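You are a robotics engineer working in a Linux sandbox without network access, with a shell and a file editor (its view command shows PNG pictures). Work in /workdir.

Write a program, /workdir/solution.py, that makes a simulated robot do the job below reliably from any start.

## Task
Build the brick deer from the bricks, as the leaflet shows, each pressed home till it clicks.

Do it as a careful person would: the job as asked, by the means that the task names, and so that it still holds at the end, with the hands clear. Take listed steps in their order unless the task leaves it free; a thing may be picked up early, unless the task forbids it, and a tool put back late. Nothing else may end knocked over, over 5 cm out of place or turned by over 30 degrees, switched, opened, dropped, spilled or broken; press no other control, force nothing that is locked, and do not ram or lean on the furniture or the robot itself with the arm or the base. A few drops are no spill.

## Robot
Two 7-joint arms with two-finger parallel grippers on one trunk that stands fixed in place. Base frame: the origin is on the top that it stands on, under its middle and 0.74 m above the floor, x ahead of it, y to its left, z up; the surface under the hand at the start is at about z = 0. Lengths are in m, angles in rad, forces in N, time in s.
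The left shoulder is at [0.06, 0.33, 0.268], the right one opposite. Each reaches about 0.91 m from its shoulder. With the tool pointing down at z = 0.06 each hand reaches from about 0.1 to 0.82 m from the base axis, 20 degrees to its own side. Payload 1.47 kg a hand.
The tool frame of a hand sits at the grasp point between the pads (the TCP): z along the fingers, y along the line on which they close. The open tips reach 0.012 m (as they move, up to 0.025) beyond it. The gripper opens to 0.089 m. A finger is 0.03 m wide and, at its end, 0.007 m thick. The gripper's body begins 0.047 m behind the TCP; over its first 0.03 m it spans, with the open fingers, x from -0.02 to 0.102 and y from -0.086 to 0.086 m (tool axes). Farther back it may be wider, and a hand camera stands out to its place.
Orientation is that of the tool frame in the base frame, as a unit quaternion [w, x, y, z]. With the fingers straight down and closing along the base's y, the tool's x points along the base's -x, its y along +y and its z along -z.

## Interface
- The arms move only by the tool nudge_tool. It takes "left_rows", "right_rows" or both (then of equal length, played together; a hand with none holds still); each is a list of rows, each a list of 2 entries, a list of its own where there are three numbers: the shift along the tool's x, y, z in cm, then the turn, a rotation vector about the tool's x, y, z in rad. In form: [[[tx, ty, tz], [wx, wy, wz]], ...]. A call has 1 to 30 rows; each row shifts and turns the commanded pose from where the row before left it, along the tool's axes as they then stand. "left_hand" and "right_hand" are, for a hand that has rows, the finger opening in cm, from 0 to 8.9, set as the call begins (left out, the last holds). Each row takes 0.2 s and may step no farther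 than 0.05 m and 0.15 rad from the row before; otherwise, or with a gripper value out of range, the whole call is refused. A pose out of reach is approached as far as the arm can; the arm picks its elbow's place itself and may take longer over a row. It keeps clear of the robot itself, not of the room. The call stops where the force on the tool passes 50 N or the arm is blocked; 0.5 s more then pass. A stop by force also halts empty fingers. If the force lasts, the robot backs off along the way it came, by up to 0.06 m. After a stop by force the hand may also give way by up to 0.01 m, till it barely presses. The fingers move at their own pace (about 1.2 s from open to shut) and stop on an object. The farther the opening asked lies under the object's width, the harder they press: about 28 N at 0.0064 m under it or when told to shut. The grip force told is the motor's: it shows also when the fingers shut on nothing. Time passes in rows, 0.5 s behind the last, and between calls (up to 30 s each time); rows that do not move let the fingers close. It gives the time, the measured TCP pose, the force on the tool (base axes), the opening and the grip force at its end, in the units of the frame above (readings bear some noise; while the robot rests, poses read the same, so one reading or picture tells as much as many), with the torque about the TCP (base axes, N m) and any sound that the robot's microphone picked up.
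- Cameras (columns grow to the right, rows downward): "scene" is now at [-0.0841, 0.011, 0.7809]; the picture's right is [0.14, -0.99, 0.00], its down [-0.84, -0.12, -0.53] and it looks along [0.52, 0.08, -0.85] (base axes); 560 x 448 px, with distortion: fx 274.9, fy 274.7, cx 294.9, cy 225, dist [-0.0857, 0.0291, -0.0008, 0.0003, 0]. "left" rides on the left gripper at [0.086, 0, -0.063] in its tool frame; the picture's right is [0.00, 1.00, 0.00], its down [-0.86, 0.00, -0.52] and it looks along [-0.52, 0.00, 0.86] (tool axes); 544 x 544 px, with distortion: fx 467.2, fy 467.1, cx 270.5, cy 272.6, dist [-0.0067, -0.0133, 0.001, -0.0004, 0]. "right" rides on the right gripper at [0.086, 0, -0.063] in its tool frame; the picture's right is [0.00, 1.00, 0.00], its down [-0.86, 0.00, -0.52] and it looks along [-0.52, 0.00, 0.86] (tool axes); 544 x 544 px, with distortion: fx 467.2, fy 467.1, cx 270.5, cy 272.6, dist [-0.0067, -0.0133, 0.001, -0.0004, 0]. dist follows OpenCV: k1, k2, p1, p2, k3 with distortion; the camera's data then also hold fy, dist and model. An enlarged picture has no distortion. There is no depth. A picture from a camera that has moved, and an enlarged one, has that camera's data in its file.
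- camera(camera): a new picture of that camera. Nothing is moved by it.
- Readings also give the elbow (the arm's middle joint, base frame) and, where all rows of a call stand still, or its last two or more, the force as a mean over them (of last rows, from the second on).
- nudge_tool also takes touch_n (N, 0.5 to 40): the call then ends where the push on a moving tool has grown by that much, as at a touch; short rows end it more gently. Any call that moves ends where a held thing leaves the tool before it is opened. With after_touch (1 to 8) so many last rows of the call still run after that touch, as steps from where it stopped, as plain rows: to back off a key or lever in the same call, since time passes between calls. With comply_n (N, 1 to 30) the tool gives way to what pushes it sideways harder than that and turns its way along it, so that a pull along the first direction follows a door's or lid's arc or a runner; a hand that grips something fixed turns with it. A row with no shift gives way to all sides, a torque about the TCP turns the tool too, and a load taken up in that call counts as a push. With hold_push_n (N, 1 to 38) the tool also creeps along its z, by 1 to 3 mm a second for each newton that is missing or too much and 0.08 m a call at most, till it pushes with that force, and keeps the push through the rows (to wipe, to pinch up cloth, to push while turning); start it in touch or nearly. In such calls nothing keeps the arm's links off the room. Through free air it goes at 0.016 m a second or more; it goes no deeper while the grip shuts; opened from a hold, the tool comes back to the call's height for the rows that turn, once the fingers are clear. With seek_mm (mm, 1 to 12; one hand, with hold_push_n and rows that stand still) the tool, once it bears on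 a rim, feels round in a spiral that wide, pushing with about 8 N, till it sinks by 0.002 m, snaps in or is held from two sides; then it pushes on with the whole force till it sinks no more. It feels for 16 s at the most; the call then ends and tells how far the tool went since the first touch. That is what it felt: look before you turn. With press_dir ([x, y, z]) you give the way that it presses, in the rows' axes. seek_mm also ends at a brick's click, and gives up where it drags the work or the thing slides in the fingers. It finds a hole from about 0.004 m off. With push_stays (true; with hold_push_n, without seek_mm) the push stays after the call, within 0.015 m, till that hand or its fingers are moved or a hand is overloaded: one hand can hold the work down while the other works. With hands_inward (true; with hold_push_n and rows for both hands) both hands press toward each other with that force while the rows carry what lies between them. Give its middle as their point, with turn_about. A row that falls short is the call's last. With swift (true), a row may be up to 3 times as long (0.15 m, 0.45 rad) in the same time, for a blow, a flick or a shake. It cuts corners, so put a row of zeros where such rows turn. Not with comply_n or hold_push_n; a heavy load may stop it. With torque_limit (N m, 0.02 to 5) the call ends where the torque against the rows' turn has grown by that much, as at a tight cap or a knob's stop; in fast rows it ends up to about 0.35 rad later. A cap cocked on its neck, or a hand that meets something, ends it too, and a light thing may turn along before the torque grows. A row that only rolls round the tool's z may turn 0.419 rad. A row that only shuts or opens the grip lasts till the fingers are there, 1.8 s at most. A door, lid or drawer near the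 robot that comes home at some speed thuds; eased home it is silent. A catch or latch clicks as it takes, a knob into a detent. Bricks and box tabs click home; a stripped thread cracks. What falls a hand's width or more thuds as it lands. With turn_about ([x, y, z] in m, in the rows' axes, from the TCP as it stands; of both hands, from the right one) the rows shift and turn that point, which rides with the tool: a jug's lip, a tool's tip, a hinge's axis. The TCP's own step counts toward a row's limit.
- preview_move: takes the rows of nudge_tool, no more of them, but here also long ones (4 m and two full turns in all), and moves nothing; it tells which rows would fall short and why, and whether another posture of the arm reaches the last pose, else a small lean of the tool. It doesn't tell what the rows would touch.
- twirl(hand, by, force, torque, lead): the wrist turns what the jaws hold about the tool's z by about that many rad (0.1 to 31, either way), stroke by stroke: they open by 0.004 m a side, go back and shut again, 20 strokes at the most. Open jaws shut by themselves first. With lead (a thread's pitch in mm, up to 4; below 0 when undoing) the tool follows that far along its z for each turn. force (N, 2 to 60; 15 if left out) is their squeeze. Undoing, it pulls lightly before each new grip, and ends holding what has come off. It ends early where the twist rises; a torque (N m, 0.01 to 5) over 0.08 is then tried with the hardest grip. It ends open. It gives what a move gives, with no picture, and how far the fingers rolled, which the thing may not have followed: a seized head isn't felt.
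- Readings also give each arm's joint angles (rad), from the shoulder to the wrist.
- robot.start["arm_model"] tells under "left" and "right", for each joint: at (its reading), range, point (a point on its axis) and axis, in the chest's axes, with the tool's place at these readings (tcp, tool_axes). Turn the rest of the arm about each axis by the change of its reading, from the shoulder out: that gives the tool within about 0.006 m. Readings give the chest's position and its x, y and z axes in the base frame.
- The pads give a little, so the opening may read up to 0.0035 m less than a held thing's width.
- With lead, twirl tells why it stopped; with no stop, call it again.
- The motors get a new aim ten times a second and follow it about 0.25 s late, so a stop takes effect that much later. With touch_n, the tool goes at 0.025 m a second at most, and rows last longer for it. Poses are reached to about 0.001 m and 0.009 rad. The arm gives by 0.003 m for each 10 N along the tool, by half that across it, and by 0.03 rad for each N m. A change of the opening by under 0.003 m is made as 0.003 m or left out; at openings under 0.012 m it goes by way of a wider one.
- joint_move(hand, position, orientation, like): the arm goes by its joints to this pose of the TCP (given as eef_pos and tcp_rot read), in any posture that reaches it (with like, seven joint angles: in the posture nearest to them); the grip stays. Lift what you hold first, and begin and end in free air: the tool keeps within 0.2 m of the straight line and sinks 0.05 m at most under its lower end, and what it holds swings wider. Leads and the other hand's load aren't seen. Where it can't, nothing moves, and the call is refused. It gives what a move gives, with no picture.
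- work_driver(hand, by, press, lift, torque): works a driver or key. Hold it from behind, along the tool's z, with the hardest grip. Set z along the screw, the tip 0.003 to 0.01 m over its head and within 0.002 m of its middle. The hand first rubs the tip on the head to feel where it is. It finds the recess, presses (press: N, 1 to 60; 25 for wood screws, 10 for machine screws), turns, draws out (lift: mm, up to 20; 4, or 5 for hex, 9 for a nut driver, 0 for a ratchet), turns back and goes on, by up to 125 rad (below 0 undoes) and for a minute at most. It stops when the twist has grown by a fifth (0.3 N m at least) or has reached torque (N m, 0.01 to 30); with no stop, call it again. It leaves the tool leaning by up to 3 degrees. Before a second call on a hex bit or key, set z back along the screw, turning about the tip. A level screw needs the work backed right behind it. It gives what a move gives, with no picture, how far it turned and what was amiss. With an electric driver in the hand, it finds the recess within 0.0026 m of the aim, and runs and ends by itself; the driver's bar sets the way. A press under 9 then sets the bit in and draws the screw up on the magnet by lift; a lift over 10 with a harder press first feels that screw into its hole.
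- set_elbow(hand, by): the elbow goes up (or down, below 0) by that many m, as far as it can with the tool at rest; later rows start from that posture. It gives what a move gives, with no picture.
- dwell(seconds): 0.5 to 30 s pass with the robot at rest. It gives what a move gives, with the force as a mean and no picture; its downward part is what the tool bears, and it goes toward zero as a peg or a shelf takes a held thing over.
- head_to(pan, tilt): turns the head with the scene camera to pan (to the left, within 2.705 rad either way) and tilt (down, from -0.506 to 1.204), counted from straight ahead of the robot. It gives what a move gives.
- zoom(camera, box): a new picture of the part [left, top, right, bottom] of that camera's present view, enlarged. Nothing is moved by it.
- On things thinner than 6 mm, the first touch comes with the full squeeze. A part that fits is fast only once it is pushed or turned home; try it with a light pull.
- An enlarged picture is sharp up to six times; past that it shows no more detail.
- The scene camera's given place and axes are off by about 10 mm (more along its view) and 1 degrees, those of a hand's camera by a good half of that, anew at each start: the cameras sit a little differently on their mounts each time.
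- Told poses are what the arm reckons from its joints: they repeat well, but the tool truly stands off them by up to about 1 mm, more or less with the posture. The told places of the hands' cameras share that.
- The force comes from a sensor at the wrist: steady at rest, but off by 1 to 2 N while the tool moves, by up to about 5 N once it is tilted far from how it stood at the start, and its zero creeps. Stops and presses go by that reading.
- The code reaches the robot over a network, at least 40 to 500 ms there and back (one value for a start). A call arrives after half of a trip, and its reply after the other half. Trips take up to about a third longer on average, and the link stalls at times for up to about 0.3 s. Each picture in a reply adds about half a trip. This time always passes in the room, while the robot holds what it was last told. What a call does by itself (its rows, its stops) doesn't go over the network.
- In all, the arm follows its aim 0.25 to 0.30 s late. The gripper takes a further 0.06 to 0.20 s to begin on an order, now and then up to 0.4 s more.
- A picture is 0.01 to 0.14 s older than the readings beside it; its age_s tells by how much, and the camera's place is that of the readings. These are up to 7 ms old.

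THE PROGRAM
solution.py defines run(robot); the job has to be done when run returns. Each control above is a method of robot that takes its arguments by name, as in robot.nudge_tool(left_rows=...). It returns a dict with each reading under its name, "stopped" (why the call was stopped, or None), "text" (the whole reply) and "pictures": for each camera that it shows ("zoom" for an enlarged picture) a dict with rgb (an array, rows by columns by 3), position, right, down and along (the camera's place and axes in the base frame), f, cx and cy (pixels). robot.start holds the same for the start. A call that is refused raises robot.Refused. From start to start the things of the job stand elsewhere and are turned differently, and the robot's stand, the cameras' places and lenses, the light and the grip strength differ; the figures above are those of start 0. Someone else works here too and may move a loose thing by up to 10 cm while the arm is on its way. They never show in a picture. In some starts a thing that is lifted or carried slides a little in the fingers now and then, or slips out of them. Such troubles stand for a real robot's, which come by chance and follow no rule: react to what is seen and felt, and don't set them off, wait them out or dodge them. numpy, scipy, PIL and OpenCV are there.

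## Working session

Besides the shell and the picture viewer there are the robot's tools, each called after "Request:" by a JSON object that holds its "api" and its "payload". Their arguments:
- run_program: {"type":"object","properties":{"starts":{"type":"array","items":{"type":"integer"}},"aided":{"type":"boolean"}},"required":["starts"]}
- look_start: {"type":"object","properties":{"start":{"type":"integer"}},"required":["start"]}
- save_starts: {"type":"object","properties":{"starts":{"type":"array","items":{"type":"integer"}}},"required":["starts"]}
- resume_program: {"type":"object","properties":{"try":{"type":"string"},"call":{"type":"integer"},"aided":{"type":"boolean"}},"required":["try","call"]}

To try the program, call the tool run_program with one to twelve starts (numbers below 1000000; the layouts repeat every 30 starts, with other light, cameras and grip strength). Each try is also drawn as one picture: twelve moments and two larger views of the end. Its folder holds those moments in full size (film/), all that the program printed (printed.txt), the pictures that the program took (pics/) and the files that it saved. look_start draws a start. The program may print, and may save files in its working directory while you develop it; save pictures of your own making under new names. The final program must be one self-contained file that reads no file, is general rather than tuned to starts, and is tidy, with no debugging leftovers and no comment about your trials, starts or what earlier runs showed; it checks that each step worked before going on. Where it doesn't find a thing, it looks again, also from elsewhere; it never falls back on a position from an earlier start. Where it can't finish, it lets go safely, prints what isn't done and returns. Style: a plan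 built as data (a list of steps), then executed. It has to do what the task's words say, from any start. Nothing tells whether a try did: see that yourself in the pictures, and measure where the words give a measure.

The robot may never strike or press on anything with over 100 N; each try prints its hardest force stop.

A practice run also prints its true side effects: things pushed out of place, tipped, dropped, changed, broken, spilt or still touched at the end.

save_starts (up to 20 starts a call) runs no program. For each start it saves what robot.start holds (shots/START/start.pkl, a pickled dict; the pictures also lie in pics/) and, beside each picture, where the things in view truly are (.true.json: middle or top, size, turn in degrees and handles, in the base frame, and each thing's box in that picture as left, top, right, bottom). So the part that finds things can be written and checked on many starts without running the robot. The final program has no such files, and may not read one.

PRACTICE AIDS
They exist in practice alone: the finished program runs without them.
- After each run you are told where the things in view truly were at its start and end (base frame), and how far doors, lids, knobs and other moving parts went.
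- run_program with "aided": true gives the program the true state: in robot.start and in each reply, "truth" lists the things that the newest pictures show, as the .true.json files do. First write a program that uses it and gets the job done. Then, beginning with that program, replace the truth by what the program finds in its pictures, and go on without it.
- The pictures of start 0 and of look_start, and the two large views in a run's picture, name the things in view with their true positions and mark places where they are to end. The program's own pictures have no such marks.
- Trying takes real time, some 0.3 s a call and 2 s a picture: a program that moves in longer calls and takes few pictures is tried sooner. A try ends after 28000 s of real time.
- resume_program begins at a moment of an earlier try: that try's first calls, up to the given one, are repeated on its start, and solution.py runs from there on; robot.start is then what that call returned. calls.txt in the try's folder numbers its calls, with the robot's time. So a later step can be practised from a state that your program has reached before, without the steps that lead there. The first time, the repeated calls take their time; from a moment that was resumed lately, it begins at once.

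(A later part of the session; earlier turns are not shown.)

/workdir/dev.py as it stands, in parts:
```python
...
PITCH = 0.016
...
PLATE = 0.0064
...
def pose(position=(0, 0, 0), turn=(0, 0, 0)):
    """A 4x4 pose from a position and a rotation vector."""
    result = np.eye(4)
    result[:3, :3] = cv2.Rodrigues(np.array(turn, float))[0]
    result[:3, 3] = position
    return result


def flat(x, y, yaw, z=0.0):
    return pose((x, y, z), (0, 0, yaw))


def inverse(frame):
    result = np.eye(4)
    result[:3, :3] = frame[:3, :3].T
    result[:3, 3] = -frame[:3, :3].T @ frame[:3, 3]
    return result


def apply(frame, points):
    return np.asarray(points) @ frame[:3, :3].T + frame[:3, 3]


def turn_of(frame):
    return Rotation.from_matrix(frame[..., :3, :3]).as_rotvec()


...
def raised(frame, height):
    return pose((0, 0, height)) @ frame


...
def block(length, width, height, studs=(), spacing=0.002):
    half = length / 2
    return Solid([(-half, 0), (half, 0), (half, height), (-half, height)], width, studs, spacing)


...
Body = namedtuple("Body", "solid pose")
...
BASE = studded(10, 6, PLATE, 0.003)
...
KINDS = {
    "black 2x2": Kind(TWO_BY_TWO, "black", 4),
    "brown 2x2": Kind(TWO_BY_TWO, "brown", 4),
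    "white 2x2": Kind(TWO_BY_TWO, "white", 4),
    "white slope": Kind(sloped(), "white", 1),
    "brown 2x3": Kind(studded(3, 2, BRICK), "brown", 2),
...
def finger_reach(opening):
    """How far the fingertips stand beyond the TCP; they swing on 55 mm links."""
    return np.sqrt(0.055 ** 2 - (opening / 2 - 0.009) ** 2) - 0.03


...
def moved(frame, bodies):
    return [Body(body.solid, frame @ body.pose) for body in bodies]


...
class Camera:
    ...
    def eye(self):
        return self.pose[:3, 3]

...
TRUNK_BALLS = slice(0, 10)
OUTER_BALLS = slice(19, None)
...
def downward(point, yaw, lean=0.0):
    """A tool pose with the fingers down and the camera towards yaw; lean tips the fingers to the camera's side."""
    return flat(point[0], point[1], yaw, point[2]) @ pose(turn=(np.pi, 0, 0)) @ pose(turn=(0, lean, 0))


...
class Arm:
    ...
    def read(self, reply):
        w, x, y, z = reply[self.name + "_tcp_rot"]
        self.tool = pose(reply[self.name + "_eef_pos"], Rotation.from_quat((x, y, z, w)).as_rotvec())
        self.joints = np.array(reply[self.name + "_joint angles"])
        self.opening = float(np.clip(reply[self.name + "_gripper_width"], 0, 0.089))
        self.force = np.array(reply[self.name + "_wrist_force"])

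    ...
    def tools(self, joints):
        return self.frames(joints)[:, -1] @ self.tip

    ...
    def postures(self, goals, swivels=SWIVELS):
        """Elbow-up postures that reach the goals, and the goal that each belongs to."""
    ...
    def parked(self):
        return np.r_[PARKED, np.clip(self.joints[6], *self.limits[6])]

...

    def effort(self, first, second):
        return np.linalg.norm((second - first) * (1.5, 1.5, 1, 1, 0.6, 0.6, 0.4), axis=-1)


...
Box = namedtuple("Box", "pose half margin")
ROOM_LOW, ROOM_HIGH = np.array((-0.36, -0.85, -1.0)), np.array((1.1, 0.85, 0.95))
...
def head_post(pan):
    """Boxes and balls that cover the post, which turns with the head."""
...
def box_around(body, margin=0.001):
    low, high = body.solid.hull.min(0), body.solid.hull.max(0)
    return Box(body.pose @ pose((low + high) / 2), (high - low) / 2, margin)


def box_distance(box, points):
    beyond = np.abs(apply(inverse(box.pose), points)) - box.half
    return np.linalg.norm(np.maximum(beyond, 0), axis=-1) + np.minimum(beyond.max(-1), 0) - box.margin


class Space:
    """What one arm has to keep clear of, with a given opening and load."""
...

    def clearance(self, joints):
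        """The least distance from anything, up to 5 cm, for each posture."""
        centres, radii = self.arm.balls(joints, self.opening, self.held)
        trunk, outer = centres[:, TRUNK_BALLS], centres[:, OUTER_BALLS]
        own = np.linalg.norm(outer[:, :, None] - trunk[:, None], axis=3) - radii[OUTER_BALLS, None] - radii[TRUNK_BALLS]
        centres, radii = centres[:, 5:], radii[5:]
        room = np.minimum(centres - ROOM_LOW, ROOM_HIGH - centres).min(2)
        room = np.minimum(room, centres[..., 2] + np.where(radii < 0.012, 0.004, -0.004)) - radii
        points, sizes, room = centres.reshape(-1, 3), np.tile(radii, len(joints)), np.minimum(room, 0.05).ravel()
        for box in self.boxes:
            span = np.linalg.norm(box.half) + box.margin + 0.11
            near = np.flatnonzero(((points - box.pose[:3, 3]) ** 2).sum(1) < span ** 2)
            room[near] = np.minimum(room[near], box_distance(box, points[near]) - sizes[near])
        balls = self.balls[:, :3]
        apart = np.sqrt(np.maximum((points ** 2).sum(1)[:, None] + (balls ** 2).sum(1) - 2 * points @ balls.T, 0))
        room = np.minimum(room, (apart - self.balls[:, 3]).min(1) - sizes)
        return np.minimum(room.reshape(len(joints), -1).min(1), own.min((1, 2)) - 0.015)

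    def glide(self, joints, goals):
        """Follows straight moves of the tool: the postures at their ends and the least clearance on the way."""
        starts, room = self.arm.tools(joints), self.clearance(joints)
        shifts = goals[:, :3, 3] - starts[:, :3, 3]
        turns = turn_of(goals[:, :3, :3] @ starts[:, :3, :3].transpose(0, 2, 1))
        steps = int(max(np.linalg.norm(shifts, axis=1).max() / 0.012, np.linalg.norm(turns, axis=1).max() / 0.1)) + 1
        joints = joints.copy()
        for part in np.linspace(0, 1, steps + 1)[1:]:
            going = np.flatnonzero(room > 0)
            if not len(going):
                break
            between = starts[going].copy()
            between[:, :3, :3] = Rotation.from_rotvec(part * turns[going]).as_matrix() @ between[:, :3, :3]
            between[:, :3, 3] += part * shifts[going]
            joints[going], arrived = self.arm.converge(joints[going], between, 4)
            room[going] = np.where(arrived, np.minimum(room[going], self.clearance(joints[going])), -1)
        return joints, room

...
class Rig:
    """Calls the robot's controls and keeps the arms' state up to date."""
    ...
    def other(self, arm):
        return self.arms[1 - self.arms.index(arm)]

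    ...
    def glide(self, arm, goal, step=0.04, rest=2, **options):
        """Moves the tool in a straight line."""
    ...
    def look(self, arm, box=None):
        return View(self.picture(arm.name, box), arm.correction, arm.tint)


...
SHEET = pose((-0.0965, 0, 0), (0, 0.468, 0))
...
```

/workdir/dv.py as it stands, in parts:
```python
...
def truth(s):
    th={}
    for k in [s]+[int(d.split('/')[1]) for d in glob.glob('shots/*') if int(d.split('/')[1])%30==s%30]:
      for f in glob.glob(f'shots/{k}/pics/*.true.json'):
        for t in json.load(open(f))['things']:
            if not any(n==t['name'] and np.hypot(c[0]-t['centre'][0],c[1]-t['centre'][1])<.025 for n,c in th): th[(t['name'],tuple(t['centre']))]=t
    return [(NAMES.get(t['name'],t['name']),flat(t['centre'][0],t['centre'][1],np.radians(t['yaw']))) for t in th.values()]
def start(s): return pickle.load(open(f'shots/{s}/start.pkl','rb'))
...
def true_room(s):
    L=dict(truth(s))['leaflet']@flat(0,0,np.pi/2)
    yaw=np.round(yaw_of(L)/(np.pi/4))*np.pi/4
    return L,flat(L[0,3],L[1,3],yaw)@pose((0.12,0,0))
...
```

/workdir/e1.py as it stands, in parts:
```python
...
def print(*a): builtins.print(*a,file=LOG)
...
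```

View /tmp/a.png

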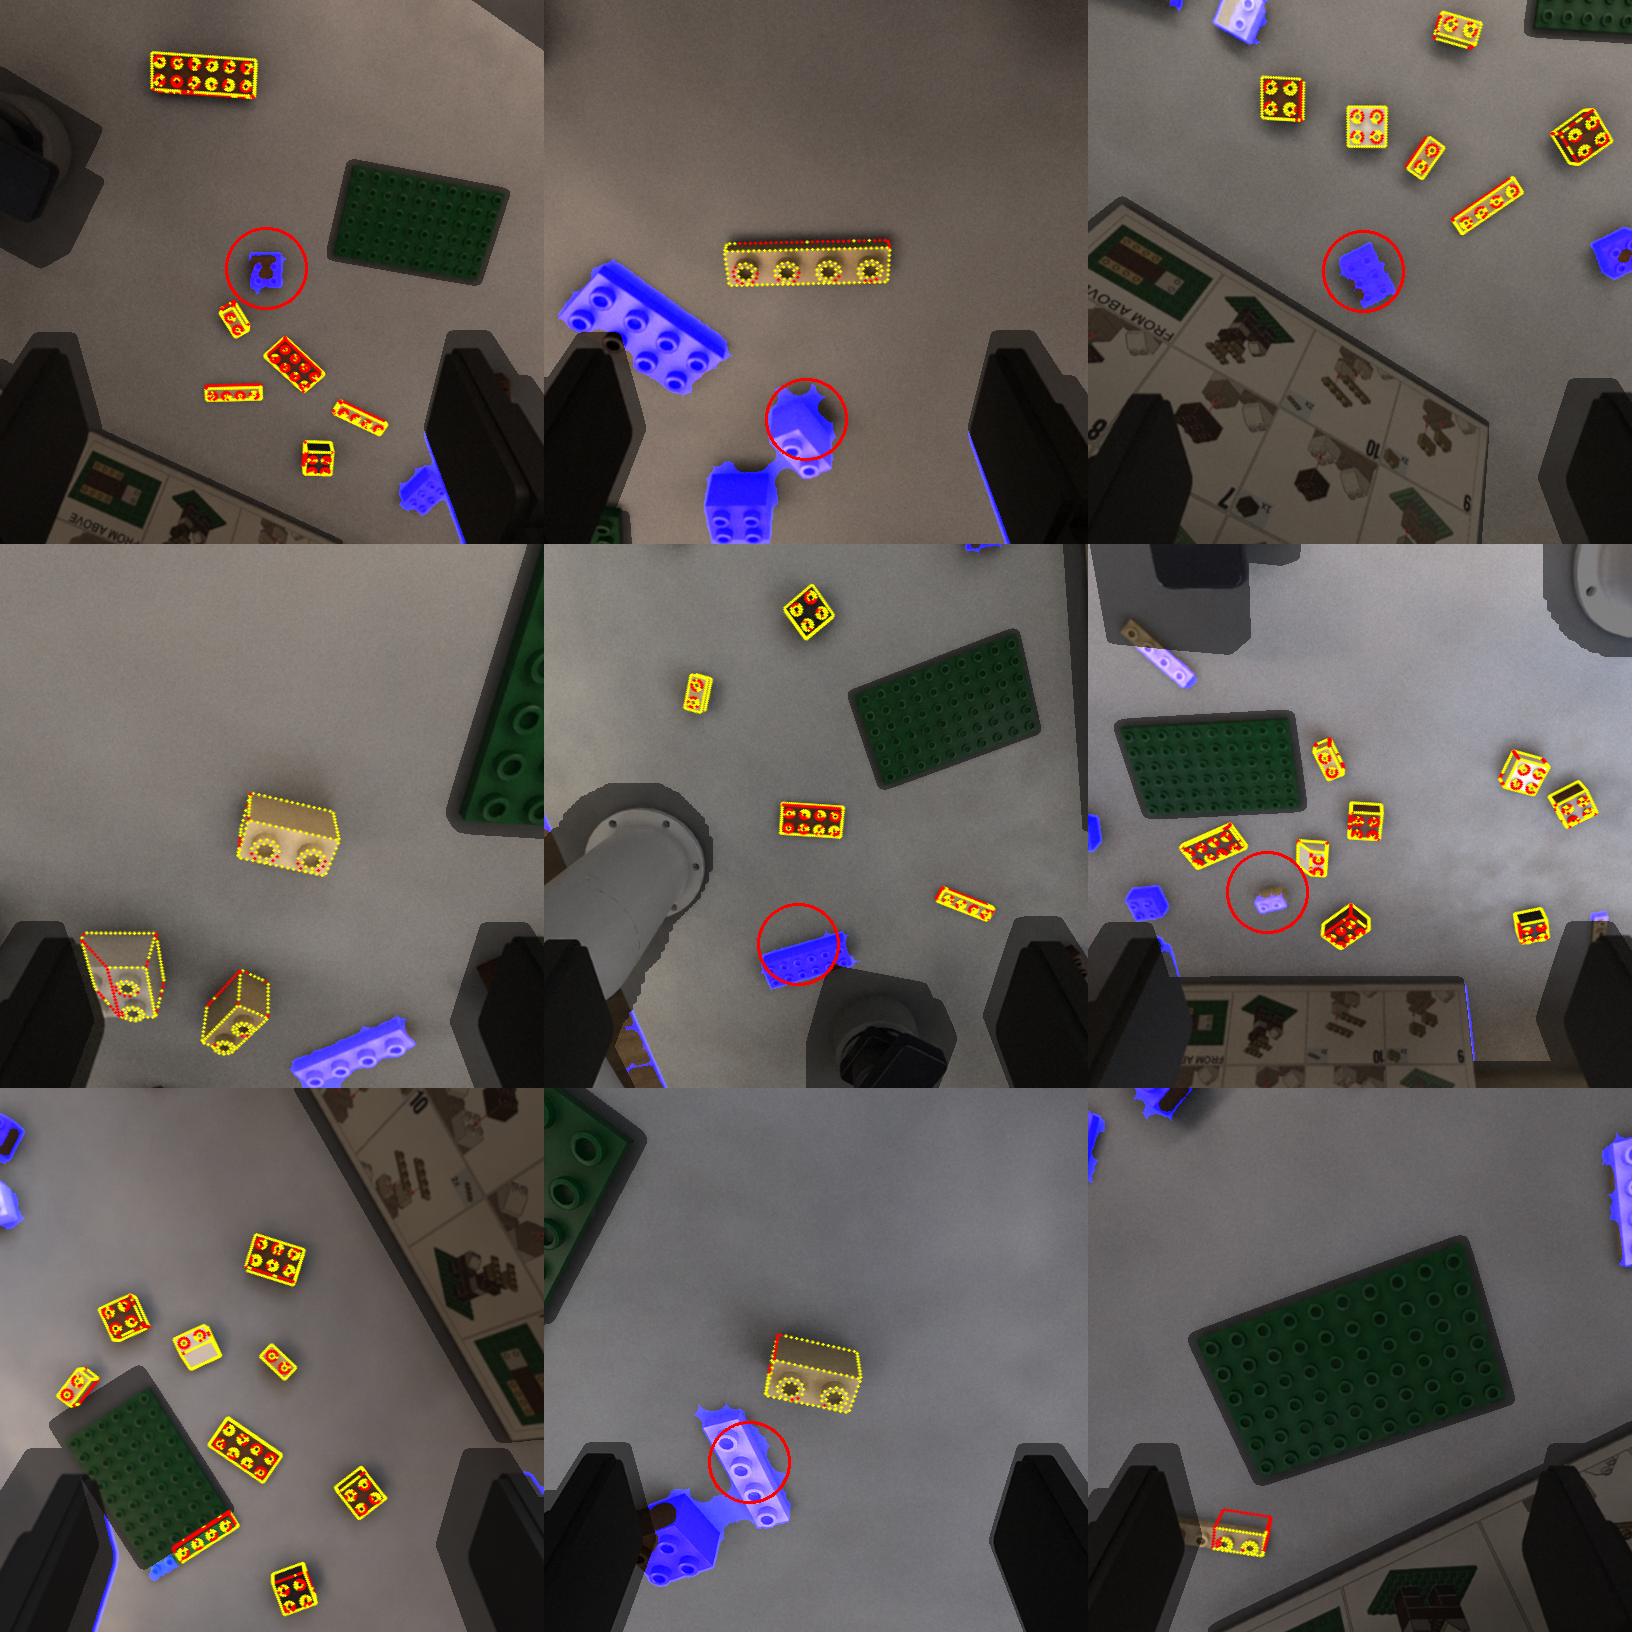

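```bash
cd /workdir
cat > build.sh <<'E'
#!/bin/bash
# [FINAL=1] build.sh [extra files appended for experiments]
cd /workdir; python3 - "$@" <<'P'
import glob,sys,os
text='\n\n'.join(open(f).read().rstrip('\n')+'\n' for f in sorted(glob.glob('src/*.py')))
if os.environ.get('FINAL'):
    text=''.join(l for l in text.splitlines(True) if not l.rstrip().endswith('#dev'))
else:
    text+='\n\n'+open('devlog.py').read()
open('dev.py','w').write(text)
for f in sys.argv[1:]: text+='\n\n'+open(f).read()
open('solution.py','w').write(text)
P
E
cat > devlog.py <<'E'
import time, os
np.set_printoptions(precision=4, suppress=True, linewidth=200)
LOG = []
PICS = [3]
def p6(T): return np.r_[T[:3, 3] * 1000, np.degrees(turn_of(T))].round(2)
def log(*a):
    if not LOG: LOG.append(open('log.txt' if __name__ != 'dev' else '/tmp/log.txt', 'w'))
    print(*a, file=LOG[0], flush=True)
E
cat > src/15_plan.py <<'E'
# ---------------------------------------------------------------- the plan

# The leaflet's steps: the brick, its middle on the base plate (in studs; x runs from the tail to the head),
# the height of its underside (in plates) and whether it lies crosswise.
Step = namedtuple("Step", "name kind x y level crosswise")
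PLAN = [
    Step("hind hoof", "black 2x2", -2, 0, 1, False),
    Step("front hoof", "black 2x2", 2, 0, 1, False),
    Step("hind leg", "brown 2x2", -2, 0, 4, False),
    Step("front leg", "brown 2x2", 2, 0, 4, False),
    Step("body", "brown 2x6", 0, 0, 7, False),
    Step("tail", "white slope", -2, 0, 10, False),
    Step("chest", "white 2x2", 2, 0, 10, False),
    Step("neck", "brown 2x2", 2, 0, 13, False),
    Step("head", "brown 2x3", 2.5, 0, 16, False),
    Step("brow", "brown 2x4 plate", 2, 0, 19, True),
    Step("right antler's stem", "beige 1x2", 2, -1.5, 20, False),
    Step("left antler's stem", "beige 1x2", 2, 1.5, 20, False),
    Step("right antler's top", "beige 1x4 plate", 2, -1.5, 23, False),
    Step("left antler's top", "beige 1x4 plate", 2, 1.5, 23, False),
]


def seat_of(step):
    """Where a step's brick belongs, in the base plate's frame."""
    return flat(step.x * PITCH, step.y * PITCH, step.crosswise * np.pi / 2, step.level * PLATE)
E
python3 - <<'P'
s=open('/workdir/src/40_arms.py').read()
old=s[s.index("    def clearance(self, joints):"):s.index("    def glide(self, joints, goals):")]
new='''    def clearance(self, joints):
        """The least distance from anything, up to 5 cm, for each posture; that of the fingers counts fourfold."""
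        centres, radii = self.arm.balls(joints, self.opening, self.held)
        trunk, outer = centres[:, TRUNK_BALLS], centres[:, OUTER_BALLS]
        own = np.linalg.norm(outer[:, :, None] - trunk[:, None], axis=3) - radii[OUTER_BALLS, None] - radii[TRUNK_BALLS]
        centres, radii = centres[:, 5:], radii[5:]
        fine = radii < 0.012
        room = np.minimum(centres - ROOM_LOW, ROOM_HIGH - centres).min(2)
        room = np.minimum(room, centres[..., 2] + np.where(fine, 0.01, -0.002)) - radii
        points, sizes, room = centres.reshape(-1, 3), np.tile(radii, len(joints)), np.minimum(room, 0.05).ravel()
        for box in self.boxes:
            span = np.linalg.norm(box.half) + box.margin + 0.11
            near = np.flatnonzero(((points - box.pose[:3, 3]) ** 2).sum(1) < span ** 2)
            room[near] = np.minimum(room[near], box_distance(box, points[near]) - sizes[near])
        balls = self.balls[:, :3]
        apart = np.sqrt(np.maximum((points ** 2).sum(1)[:, None] + (balls ** 2).sum(1) - 2 * points @ balls.T, 0))
        room = np.minimum(room, (apart - self.balls[:, 3]).min(1) - sizes).reshape(len(joints), -1)
        return np.minimum((room * np.where(fine, 4, 1)).min(1), own.min((1, 2)) - 0.015)

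'''
s=s.replace(old,new)
s=s.replace('''    def effort(self, first, second):''','''    def strain(self, joints):
        """How awkward postures are: swivelled, or near the end of a joint's range."""
        spare = np.minimum(joints - self.limits[:, 0], self.limits[:, 1] - joints)
        return 0.3 * np.abs(joints[:, 2]) + 4 * np.maximum(0.3 - spare, 0).sum(1)

    def effort(self, first, second):''')
open('/workdir/src/40_arms.py','w').write(s)
P
cat > src/60_table.py <<'E'
# ---------------------------------------------------------------- what is known of the table

CELL = 0.02
TRAVEL_MARGIN = 0.025
CUP = block(0.08, 0.08, 0.1, spacing=0.05)
Loose = namedtuple("Loose", "kind pose distance")


def body_of(brick):
    return Body(KINDS[brick.kind].solid, brick.pose)


def middle_of(brick):
    return apply(brick.pose, KINDS[brick.kind].solid.middle)


class Table:
    """Where things are, and how much each cell of the table's top is worth a look."""

    def __init__(self, rig, leaflet, wall, cups):
        self.rig, self.leaflet, self.cups = rig, leaflet, cups
        nearest = min(-apply(inverse(wall), arm.shoulder)[0] for arm in rig.arms)
        self.wall = wall @ pose((max(0.135 - nearest, 0), 0, 0))
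        self.base = None
        self.built, self.loose, self.strays = [], [], []
        cells = apply(wall, list(itertools.product(np.arange(-0.81, 0, CELL), np.arange(-0.57, 0.58, CELL), [0])))
        reach = np.min([np.linalg.norm((cells - arm.shoulder)[:, :2], axis=1) for arm in rig.arms], axis=0)
        self.cells = cells[self.covers(cells) & (reach < 0.95) & (cells[:, 0] > -0.1)]
        self.interest = np.full(len(self.cells), 0.3)
        self.patience = np.ones(len(self.cells))

    def covers(self, points):
        """Which of these points lie on the part of the table where bricks can be."""
        local = apply(inverse(self.wall), points)
        return (local[..., 0] < -0.03) & (local[..., 0] > -0.82) & (np.abs(local[..., 1]) < 0.58)

    def near(self, point, radius):
        return np.linalg.norm(self.cells[:, :2] - point[:2], axis=1) < radius

    def work(self):
        """The base plate and what stands on it, in the plate's frame."""
        return [Body(BASE, np.eye(4))] + self.built

    def standing(self):
        return [] if self.base is None else moved(self.base, self.work())

    def space(self, arm, opening, held=None, margin=0.001, without=None, other=None):
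        """What an arm must keep clear of; the other arm is taken as parked unless its posture is given."""
        boxes, balls = head_post(self.rig.pan)
        boxes += [Box(self.leaflet @ SHEET @ pose((0.06, 0, 0.1485)), (0.06, 0.21, 0.1485), 0.015),
                  Box(self.wall @ pose((0.5, 0, 0.5)), (0.5, 2, 1), 0.0)]
        boxes += [box_around(Body(CUP, cup), 0.02) for cup in self.cups]
        boxes += [box_around(body, margin) for body in self.standing()]
        if margin >= TRAVEL_MARGIN:
            boxes.append(Box(np.eye(4), (2, 2, 0.02), margin))
        else:
            boxes += [box_around(body_of(brick), margin) for brick in self.loose if brick is not without]
            boxes += self.strays
        partner = self.rig.other(arm)
        cover = partner.cover(partner.parked() if other is None else other, 0.012)
        return Space(arm, boxes, np.vstack([balls, cover]), opening, held)
E
cat > src/70_moves.py <<'E'
# ---------------------------------------------------------------- choosing grips and postures

FINGER_HALF = 0.015
OVERLAP = 0.0112
TIP_OVER_TABLE = 0.0014
ROOMY, SNUG = 0.018, 0.008
LEAST_ROOM = 0.003
UPRIGHT = (0.0,)
SLIGHT_LEANS = (0.2, -0.2)
FETCHING_LEANS = (0.0, 0.25, -0.25, 0.5, 0.75, 1.0)

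Grip = namedtuple("Grip", "tool width lean")
Approach = namedtuple("Approach", "goal joints cost")
Take = namedtuple("Take", "arm brick grip opening approach")


def grips(brick, leans):
    """Tool poses, in a lying brick's frame, that take it by two of its side faces."""
    solid = KINDS[brick.kind].solid
    x, y, _ = middle_of(brick)
    top = apply(brick.pose, solid.corners)[:, 2].max()
    result = []
    for axis, side, lean in itertools.product((1, 0), (1, -1), leans):
        way, width = side * brick.pose[:3, axis], solid.size[axis]
        if abs(way[2]) > 0.1 or width > 0.07 or (axis == 0 and KINDS[brick.kind].symmetry == 1):
            continue
        share, dip = np.clip(lean / 0.5, -1, 1), FINGER_HALF * abs(np.sin(lean))
        height = max(TIP_OVER_TABLE, top - OVERLAP - dip) + dip * (1 - abs(share))
        tip = downward((x, y, height), np.arctan2(way[1], way[0]) + np.pi / 2, lean)
        result.append(Grip(inverse(brick.pose) @ tip @ pose((share * FINGER_HALF, 0, -finger_reach(width))), width, lean))
    return result


def alike(kind, frame):
    """The poses in which a brick looks the same as in this one."""
    count = KINDS[kind].symmetry
    return [frame @ flat(0, 0, 2 * np.pi * i / count) for i in range(count)]


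def just_over(goal):
    return raised(goal, 0.024)


def hover_over(goal):
    return just_over(goal) @ pose((0, 0, -0.06))


def approaches(space, goals):
    """For each goal, the best posture over it from which the tool can glide down to it, or None."""
    arm, goals = space.arm, np.array(goals)
    result = [None] * len(goals)
    joints, which = arm.postures(goals)
    if not len(which):
        return result
    strain = arm.strain(joints)
    joints, low = space.glide(joints, just_over(goals[which]))
    joints[low > 0], high = space.glide(joints[low > 0], hover_over(goals[which[low > 0]]))
    room = low.copy()
    room[low > 0] = np.minimum(low[low > 0], high)
    costs = np.maximum(strain, arm.strain(joints)) + 100 * np.maximum(0.022 - room, 0)
    for i in np.argsort(-costs):
        if room[i] > LEAST_ROOM:
            result[which[i]] = Approach(goals[which[i]], joints[i], costs[i])
    return result


def cheapest(options):
    return min(filter(None, options), key=lambda option: option.cost, default=None)


class Planner:
    """Chooses the arm, the grip and the postures with which a brick is taken and put."""

    def __init__(self, rig, table):
        self.rig, self.table = rig, table

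    def takes(self, brick, leans, arms=None):
        """The ways in which a loose brick can be taken."""
        result = []
        for arm in arms or self.rig.arms:
            options = grips(brick, leans)
            for width in {grip.width for grip in options}:
                left = [grip for grip in options if grip.width == width]
                for spare, extra in ((ROOMY, 0.0), (SNUG, 1.0)):
                    space = self.table.space(arm, width + spare, without=brick)
                    found = approaches(space, [brick.pose @ grip.tool for grip in left])
                    result += [Take(arm, brick, grip, width + spare, way._replace(cost=way.cost + extra + abs(grip.lean)))
                               for grip, way in zip(left, found) if way]
                    left = [grip for grip, way in zip(left, found) if not way]
        return sorted(result, key=lambda take: take.approach.cost)

    def seating(self, arm, step, tool, width):
        """The best way to bring a step's brick to its seat, given the tool's pose in the brick's frame."""
        seats = alike(step.kind, self.table.base @ seat_of(step))
        return cheapest(approaches(self.table.space(arm, width + SNUG), [seat @ tool for seat in seats]))

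    def direct(self, step, bricks, leans=UPRIGHT):
        """The best way to take one of these bricks so that the same hand can press it home, or None."""
        best, lowest = None, np.inf
        for take in sorted((take for brick in bricks for take in self.takes(brick, leans)),
                           key=lambda take: take.approach.cost):
            if take.approach.cost >= lowest:
                break
            way = self.seating(take.arm, step, take.grip.tool, take.grip.width)
            if way is not None:
                solid = KINDS[step.kind].solid
                cost = take.approach.cost + way.cost + (take.grip.width > solid.size[:2].min())
                cost += 0.05 * take.arm.effort(take.approach.joints, way.joints)
                if cost < lowest:
                    best, lowest = take, cost
        return best
E
python3 - <<'P'
s=open('/workdir/src/40_arms.py').read()
s=s.replace('''        starts, room = self.arm.tools(joints), self.clearance(joints)
''','''        if not len(joints):
            return joints, np.zeros(0)
        starts, room = self.arm.tools(joints), self.clearance(joints)
''')
open('/workdir/src/40_arms.py','w').write(s)
P
cat > t6.py <<'E'
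from dv import *
class R:
    class Refused(Exception): pass
def world(s):
    r=R(); r.start=start(s); rig=Rig(r); L,W=true_room(s); tr=truth(s)
    t=Table(rig,L,W@pose((-.01,0,0)),[p for k,p in tr if k=='plastic cup']); t.base=dict(tr)['base']
    t.loose=[Loose(k,p,.2) for k,p in tr if k in KINDS]
    return rig,t,Planner(rig,t)
if __name__=='__main__':
  for s in range(int(sys.argv[1]),int(sys.argv[2])):
    out=[]
    for flip in (0,1):
        rig,t,pl=world(s); t.base=t.base@flat(0,0,np.pi*flip); line=''; t0=time.time(); n=len(t.loose)
        for st in PLAN:
            bs=[b for b in t.loose if b.kind==st.kind]
            if not bs: line+='?'; t.built.append(Body(KINDS[st.kind].solid,seat_of(st))); continue
            tk=pl.direct(st,bs)
            if tk: line+=tk.arm.name[0]; b=tk.brick
            else:
                dummy=Loose(st.kind,np.eye(4),0)
                ok=any(pl.seating(a,st,g.tool,g.width) for a in rig.arms for g in grips(dummy,UPRIGHT))
                tks=[x for b in bs for x in pl.takes(b,FETCHING_LEANS)]
                line+='P' if not ok else '+' if tks else 'X'; b=tks[0].brick if tks else bs[0]
            t.loose=[x for x in t.loose if x is not b]; t.built.append(Body(KINDS[st.kind].solid,seat_of(st)))
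        out.append(line)
    print(s,n,*out,t.base[:2,3].round(2),round(time.time()-t0,1),flush=True)
E
./build.sh; export OMP_NUM_THREADS=1 OPENBLAS_NUM_THREADS=1; (python3 t6.py 0 15 > /tmp/o1 2>&1 & python3 t6.py 15 30 > /tmp/o2 2>&1; wait); cat /tmp/o1 /tmp/o2
```

```text
0 14 rrrrllr++lr+rl rrrrllr++rr+rl [0.47 0.03] 4.8
1 14 l+l+lll++llll+ l+l+lll++llll+ [0.67 0.16] 3.9
2 14 r+rllrlrlrrrl+ l+lrlrrrlrrrl+ [ 0.38 -0.16] 4.5
3 14 l+rrrlllrrl+rl l+rlrllrrrr+lr [0.52 0.06] 4.6
4 14 rrlrl+l+lrr+rr rrlrl+l+lrr+rr [ 0.55 -0.07] 4.0
5 14 rrrr+lrrlrr+rl rrrr+lrrrrr+rr [ 0.48 -0.18] 7.7
6 14 llrlrlr+r+lrrr rlrlrlr+r+lrrr [0.45 0.01] 5.5
7 14 l+lrlrl++lrlll r+lrlrl++rrlll [ 0.47 -0.02] 6.0
8 13 r?lrl+lrlll+rl r?lrl+lrllr+lr [0.28 0.04] 4.0
9 14 llrlr+lrl+rrrl lllrr+rrr+rrrr [ 0.29 -0.25] 5.2
10 14 rlrllrX+r+rrl+ rllllrX+r+rrl+ [ 0.4  -0.14] 6.8
11 14 l+lllrl++llrlr l+lllrl++llrll [ 0.37 -0.14] 5.1
12 14 l+llrrrrrlrrrr l+llrrrrllrrrr [ 0.2  -0.08] 5.1
13 14 r+rrrX+rrllrll r+rrrX+rrlrrlr [ 0.47 -0.08] 4.6
14 14 r+rllrllllllll l+lrllllllllll [0.35 0.33] 4.1
15 14 r+llrrl+lrrlrl r+llrrl+lrllrl [0.28 0.23] 4.5
16 14 lllrrllrlllrlr lllrrllrllrllr [ 0.31 -0.02] 6.2
17 14 rllrl+lr++lrrX rlrll+lr++rrrX [ 0.4  -0.08] 5.4
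18 14 rlrrrllllllrlr rlrrrllllrlrrl [0.28 0.3 ] 4.6
19 14 lllllll+lllll+ lllllll+lllll+ [0.32 0.37] 4.8
20 14 rrlrrll+rllrlr rrlrrll+rllrll [ 0.47 -0.03] 5.1
21 14 rrr+lr++rll+rl rrr+lr++rll+ll [ 0.37 -0.02] 5.0
22 14 llllrllllrlrll llllrllllrlrll [0.36 0.14] 4.9
23 14 rlrr++rrrrrrr+ rlrr++rrrrrrr+ [0.28 0.13] 6.5
24 14 rrllr+rl+rrrrr rrrlr+rl+rrrrl [ 0.5  -0.08] 5.6
25 14 lllrrlrrlllrll lllrrlrrlllrll [ 0.24 -0.05] 6.2
26 14 lrrrlrrlr+lrl+ lrrrlrrlr+lll+ [0.42 0.1 ] 6.5
27 14 llrllrrlrllrrr llrllrrlrllrlr [ 0.21 -0.01] 6.5
28 14 r+rlr++rrlllll r+lrr++rrlllll [0.39 0.14] 5.4
29 14 rlrlrl++rlrrr+ rlllrl++rrrrr+ [ 0.54 -0.14] 4.6
```

```bash
cd /workdir && cat > t7.py <<'E'
from t6 import *
for s,k in ((10,'white 2x2'),(13,'white slope'),(17,'beige 1x4 plate')):
    rig,t,pl=world(s)
    for b in t.loose:
        if b.kind==k:
            print(s,p6(b.pose)[[0,1,5]],'base',p6(inverse(t.base)@b.pose)[[0,1,5]],'leaf',p6(inverse(t.leaflet)@b.pose)[[0,1,5]],[round(np.linalg.norm((b.pose[:3,3]-a.shoulder)[:2]),3) for a in rig.arms],rig.pan,[(x.arm.name,x.grip.lean,round(x.approach.cost,1)) for x in pl.takes(b,FETCHING_LEANS)][:4],[(x.arm.name,x.grip.lean,round(x.approach.cost,1)) for x in pl.takes(b,(-.5,.35,.62,.87,1.1,1.2))][:4])
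E
python3 t7.py
```

```text
10 [ 87.  21. -65.] base [ 275.62 -223.18  103.  ] leaf [-346.72  272.23 -152.  ] [np.float64(0.31), np.float64(0.352)] 0.18 [] [('right', 1.2, np.float64(2.2)), ('left', 1.2, np.float64(3.1))]
13 [ 891. -204.   79.] base [-413.35  140.51 -103.  ] leaf [-67.79 458.9  161.  ] [np.float64(0.988), np.float64(0.84)] 0.037 [] []
17 [651. -94. 123.] base [  42.74  249.65 -154.  ] leaf [-397.25 -325.84   40.  ] [np.float64(0.727), np.float64(0.637)] 0.03 [('right', 0.0, np.float64(0.0)), ('right', 0.0, np.float64(0.0)), ('right', 0.0, np.float64(0.0)), ('left', 0.25, np.float64(0.3))] [('left', 0.35, np.float64(0.4)), ('right', 0.35, np.float64(0.4)), ('left', 0.35, np.float64(0.4)), ('right', 0.35, np.float64(0.4))]
17 [ 94. -17. -87.] base [-101.56 -293.81   -4.  ] leaf [-388.71  236.39 -170.  ] [np.float64(0.349), np.float64(0.315)] 0.03 [] [('left', 1.2, np.float64(3.1)), ('right', 1.2, np.float64(3.1))]
```

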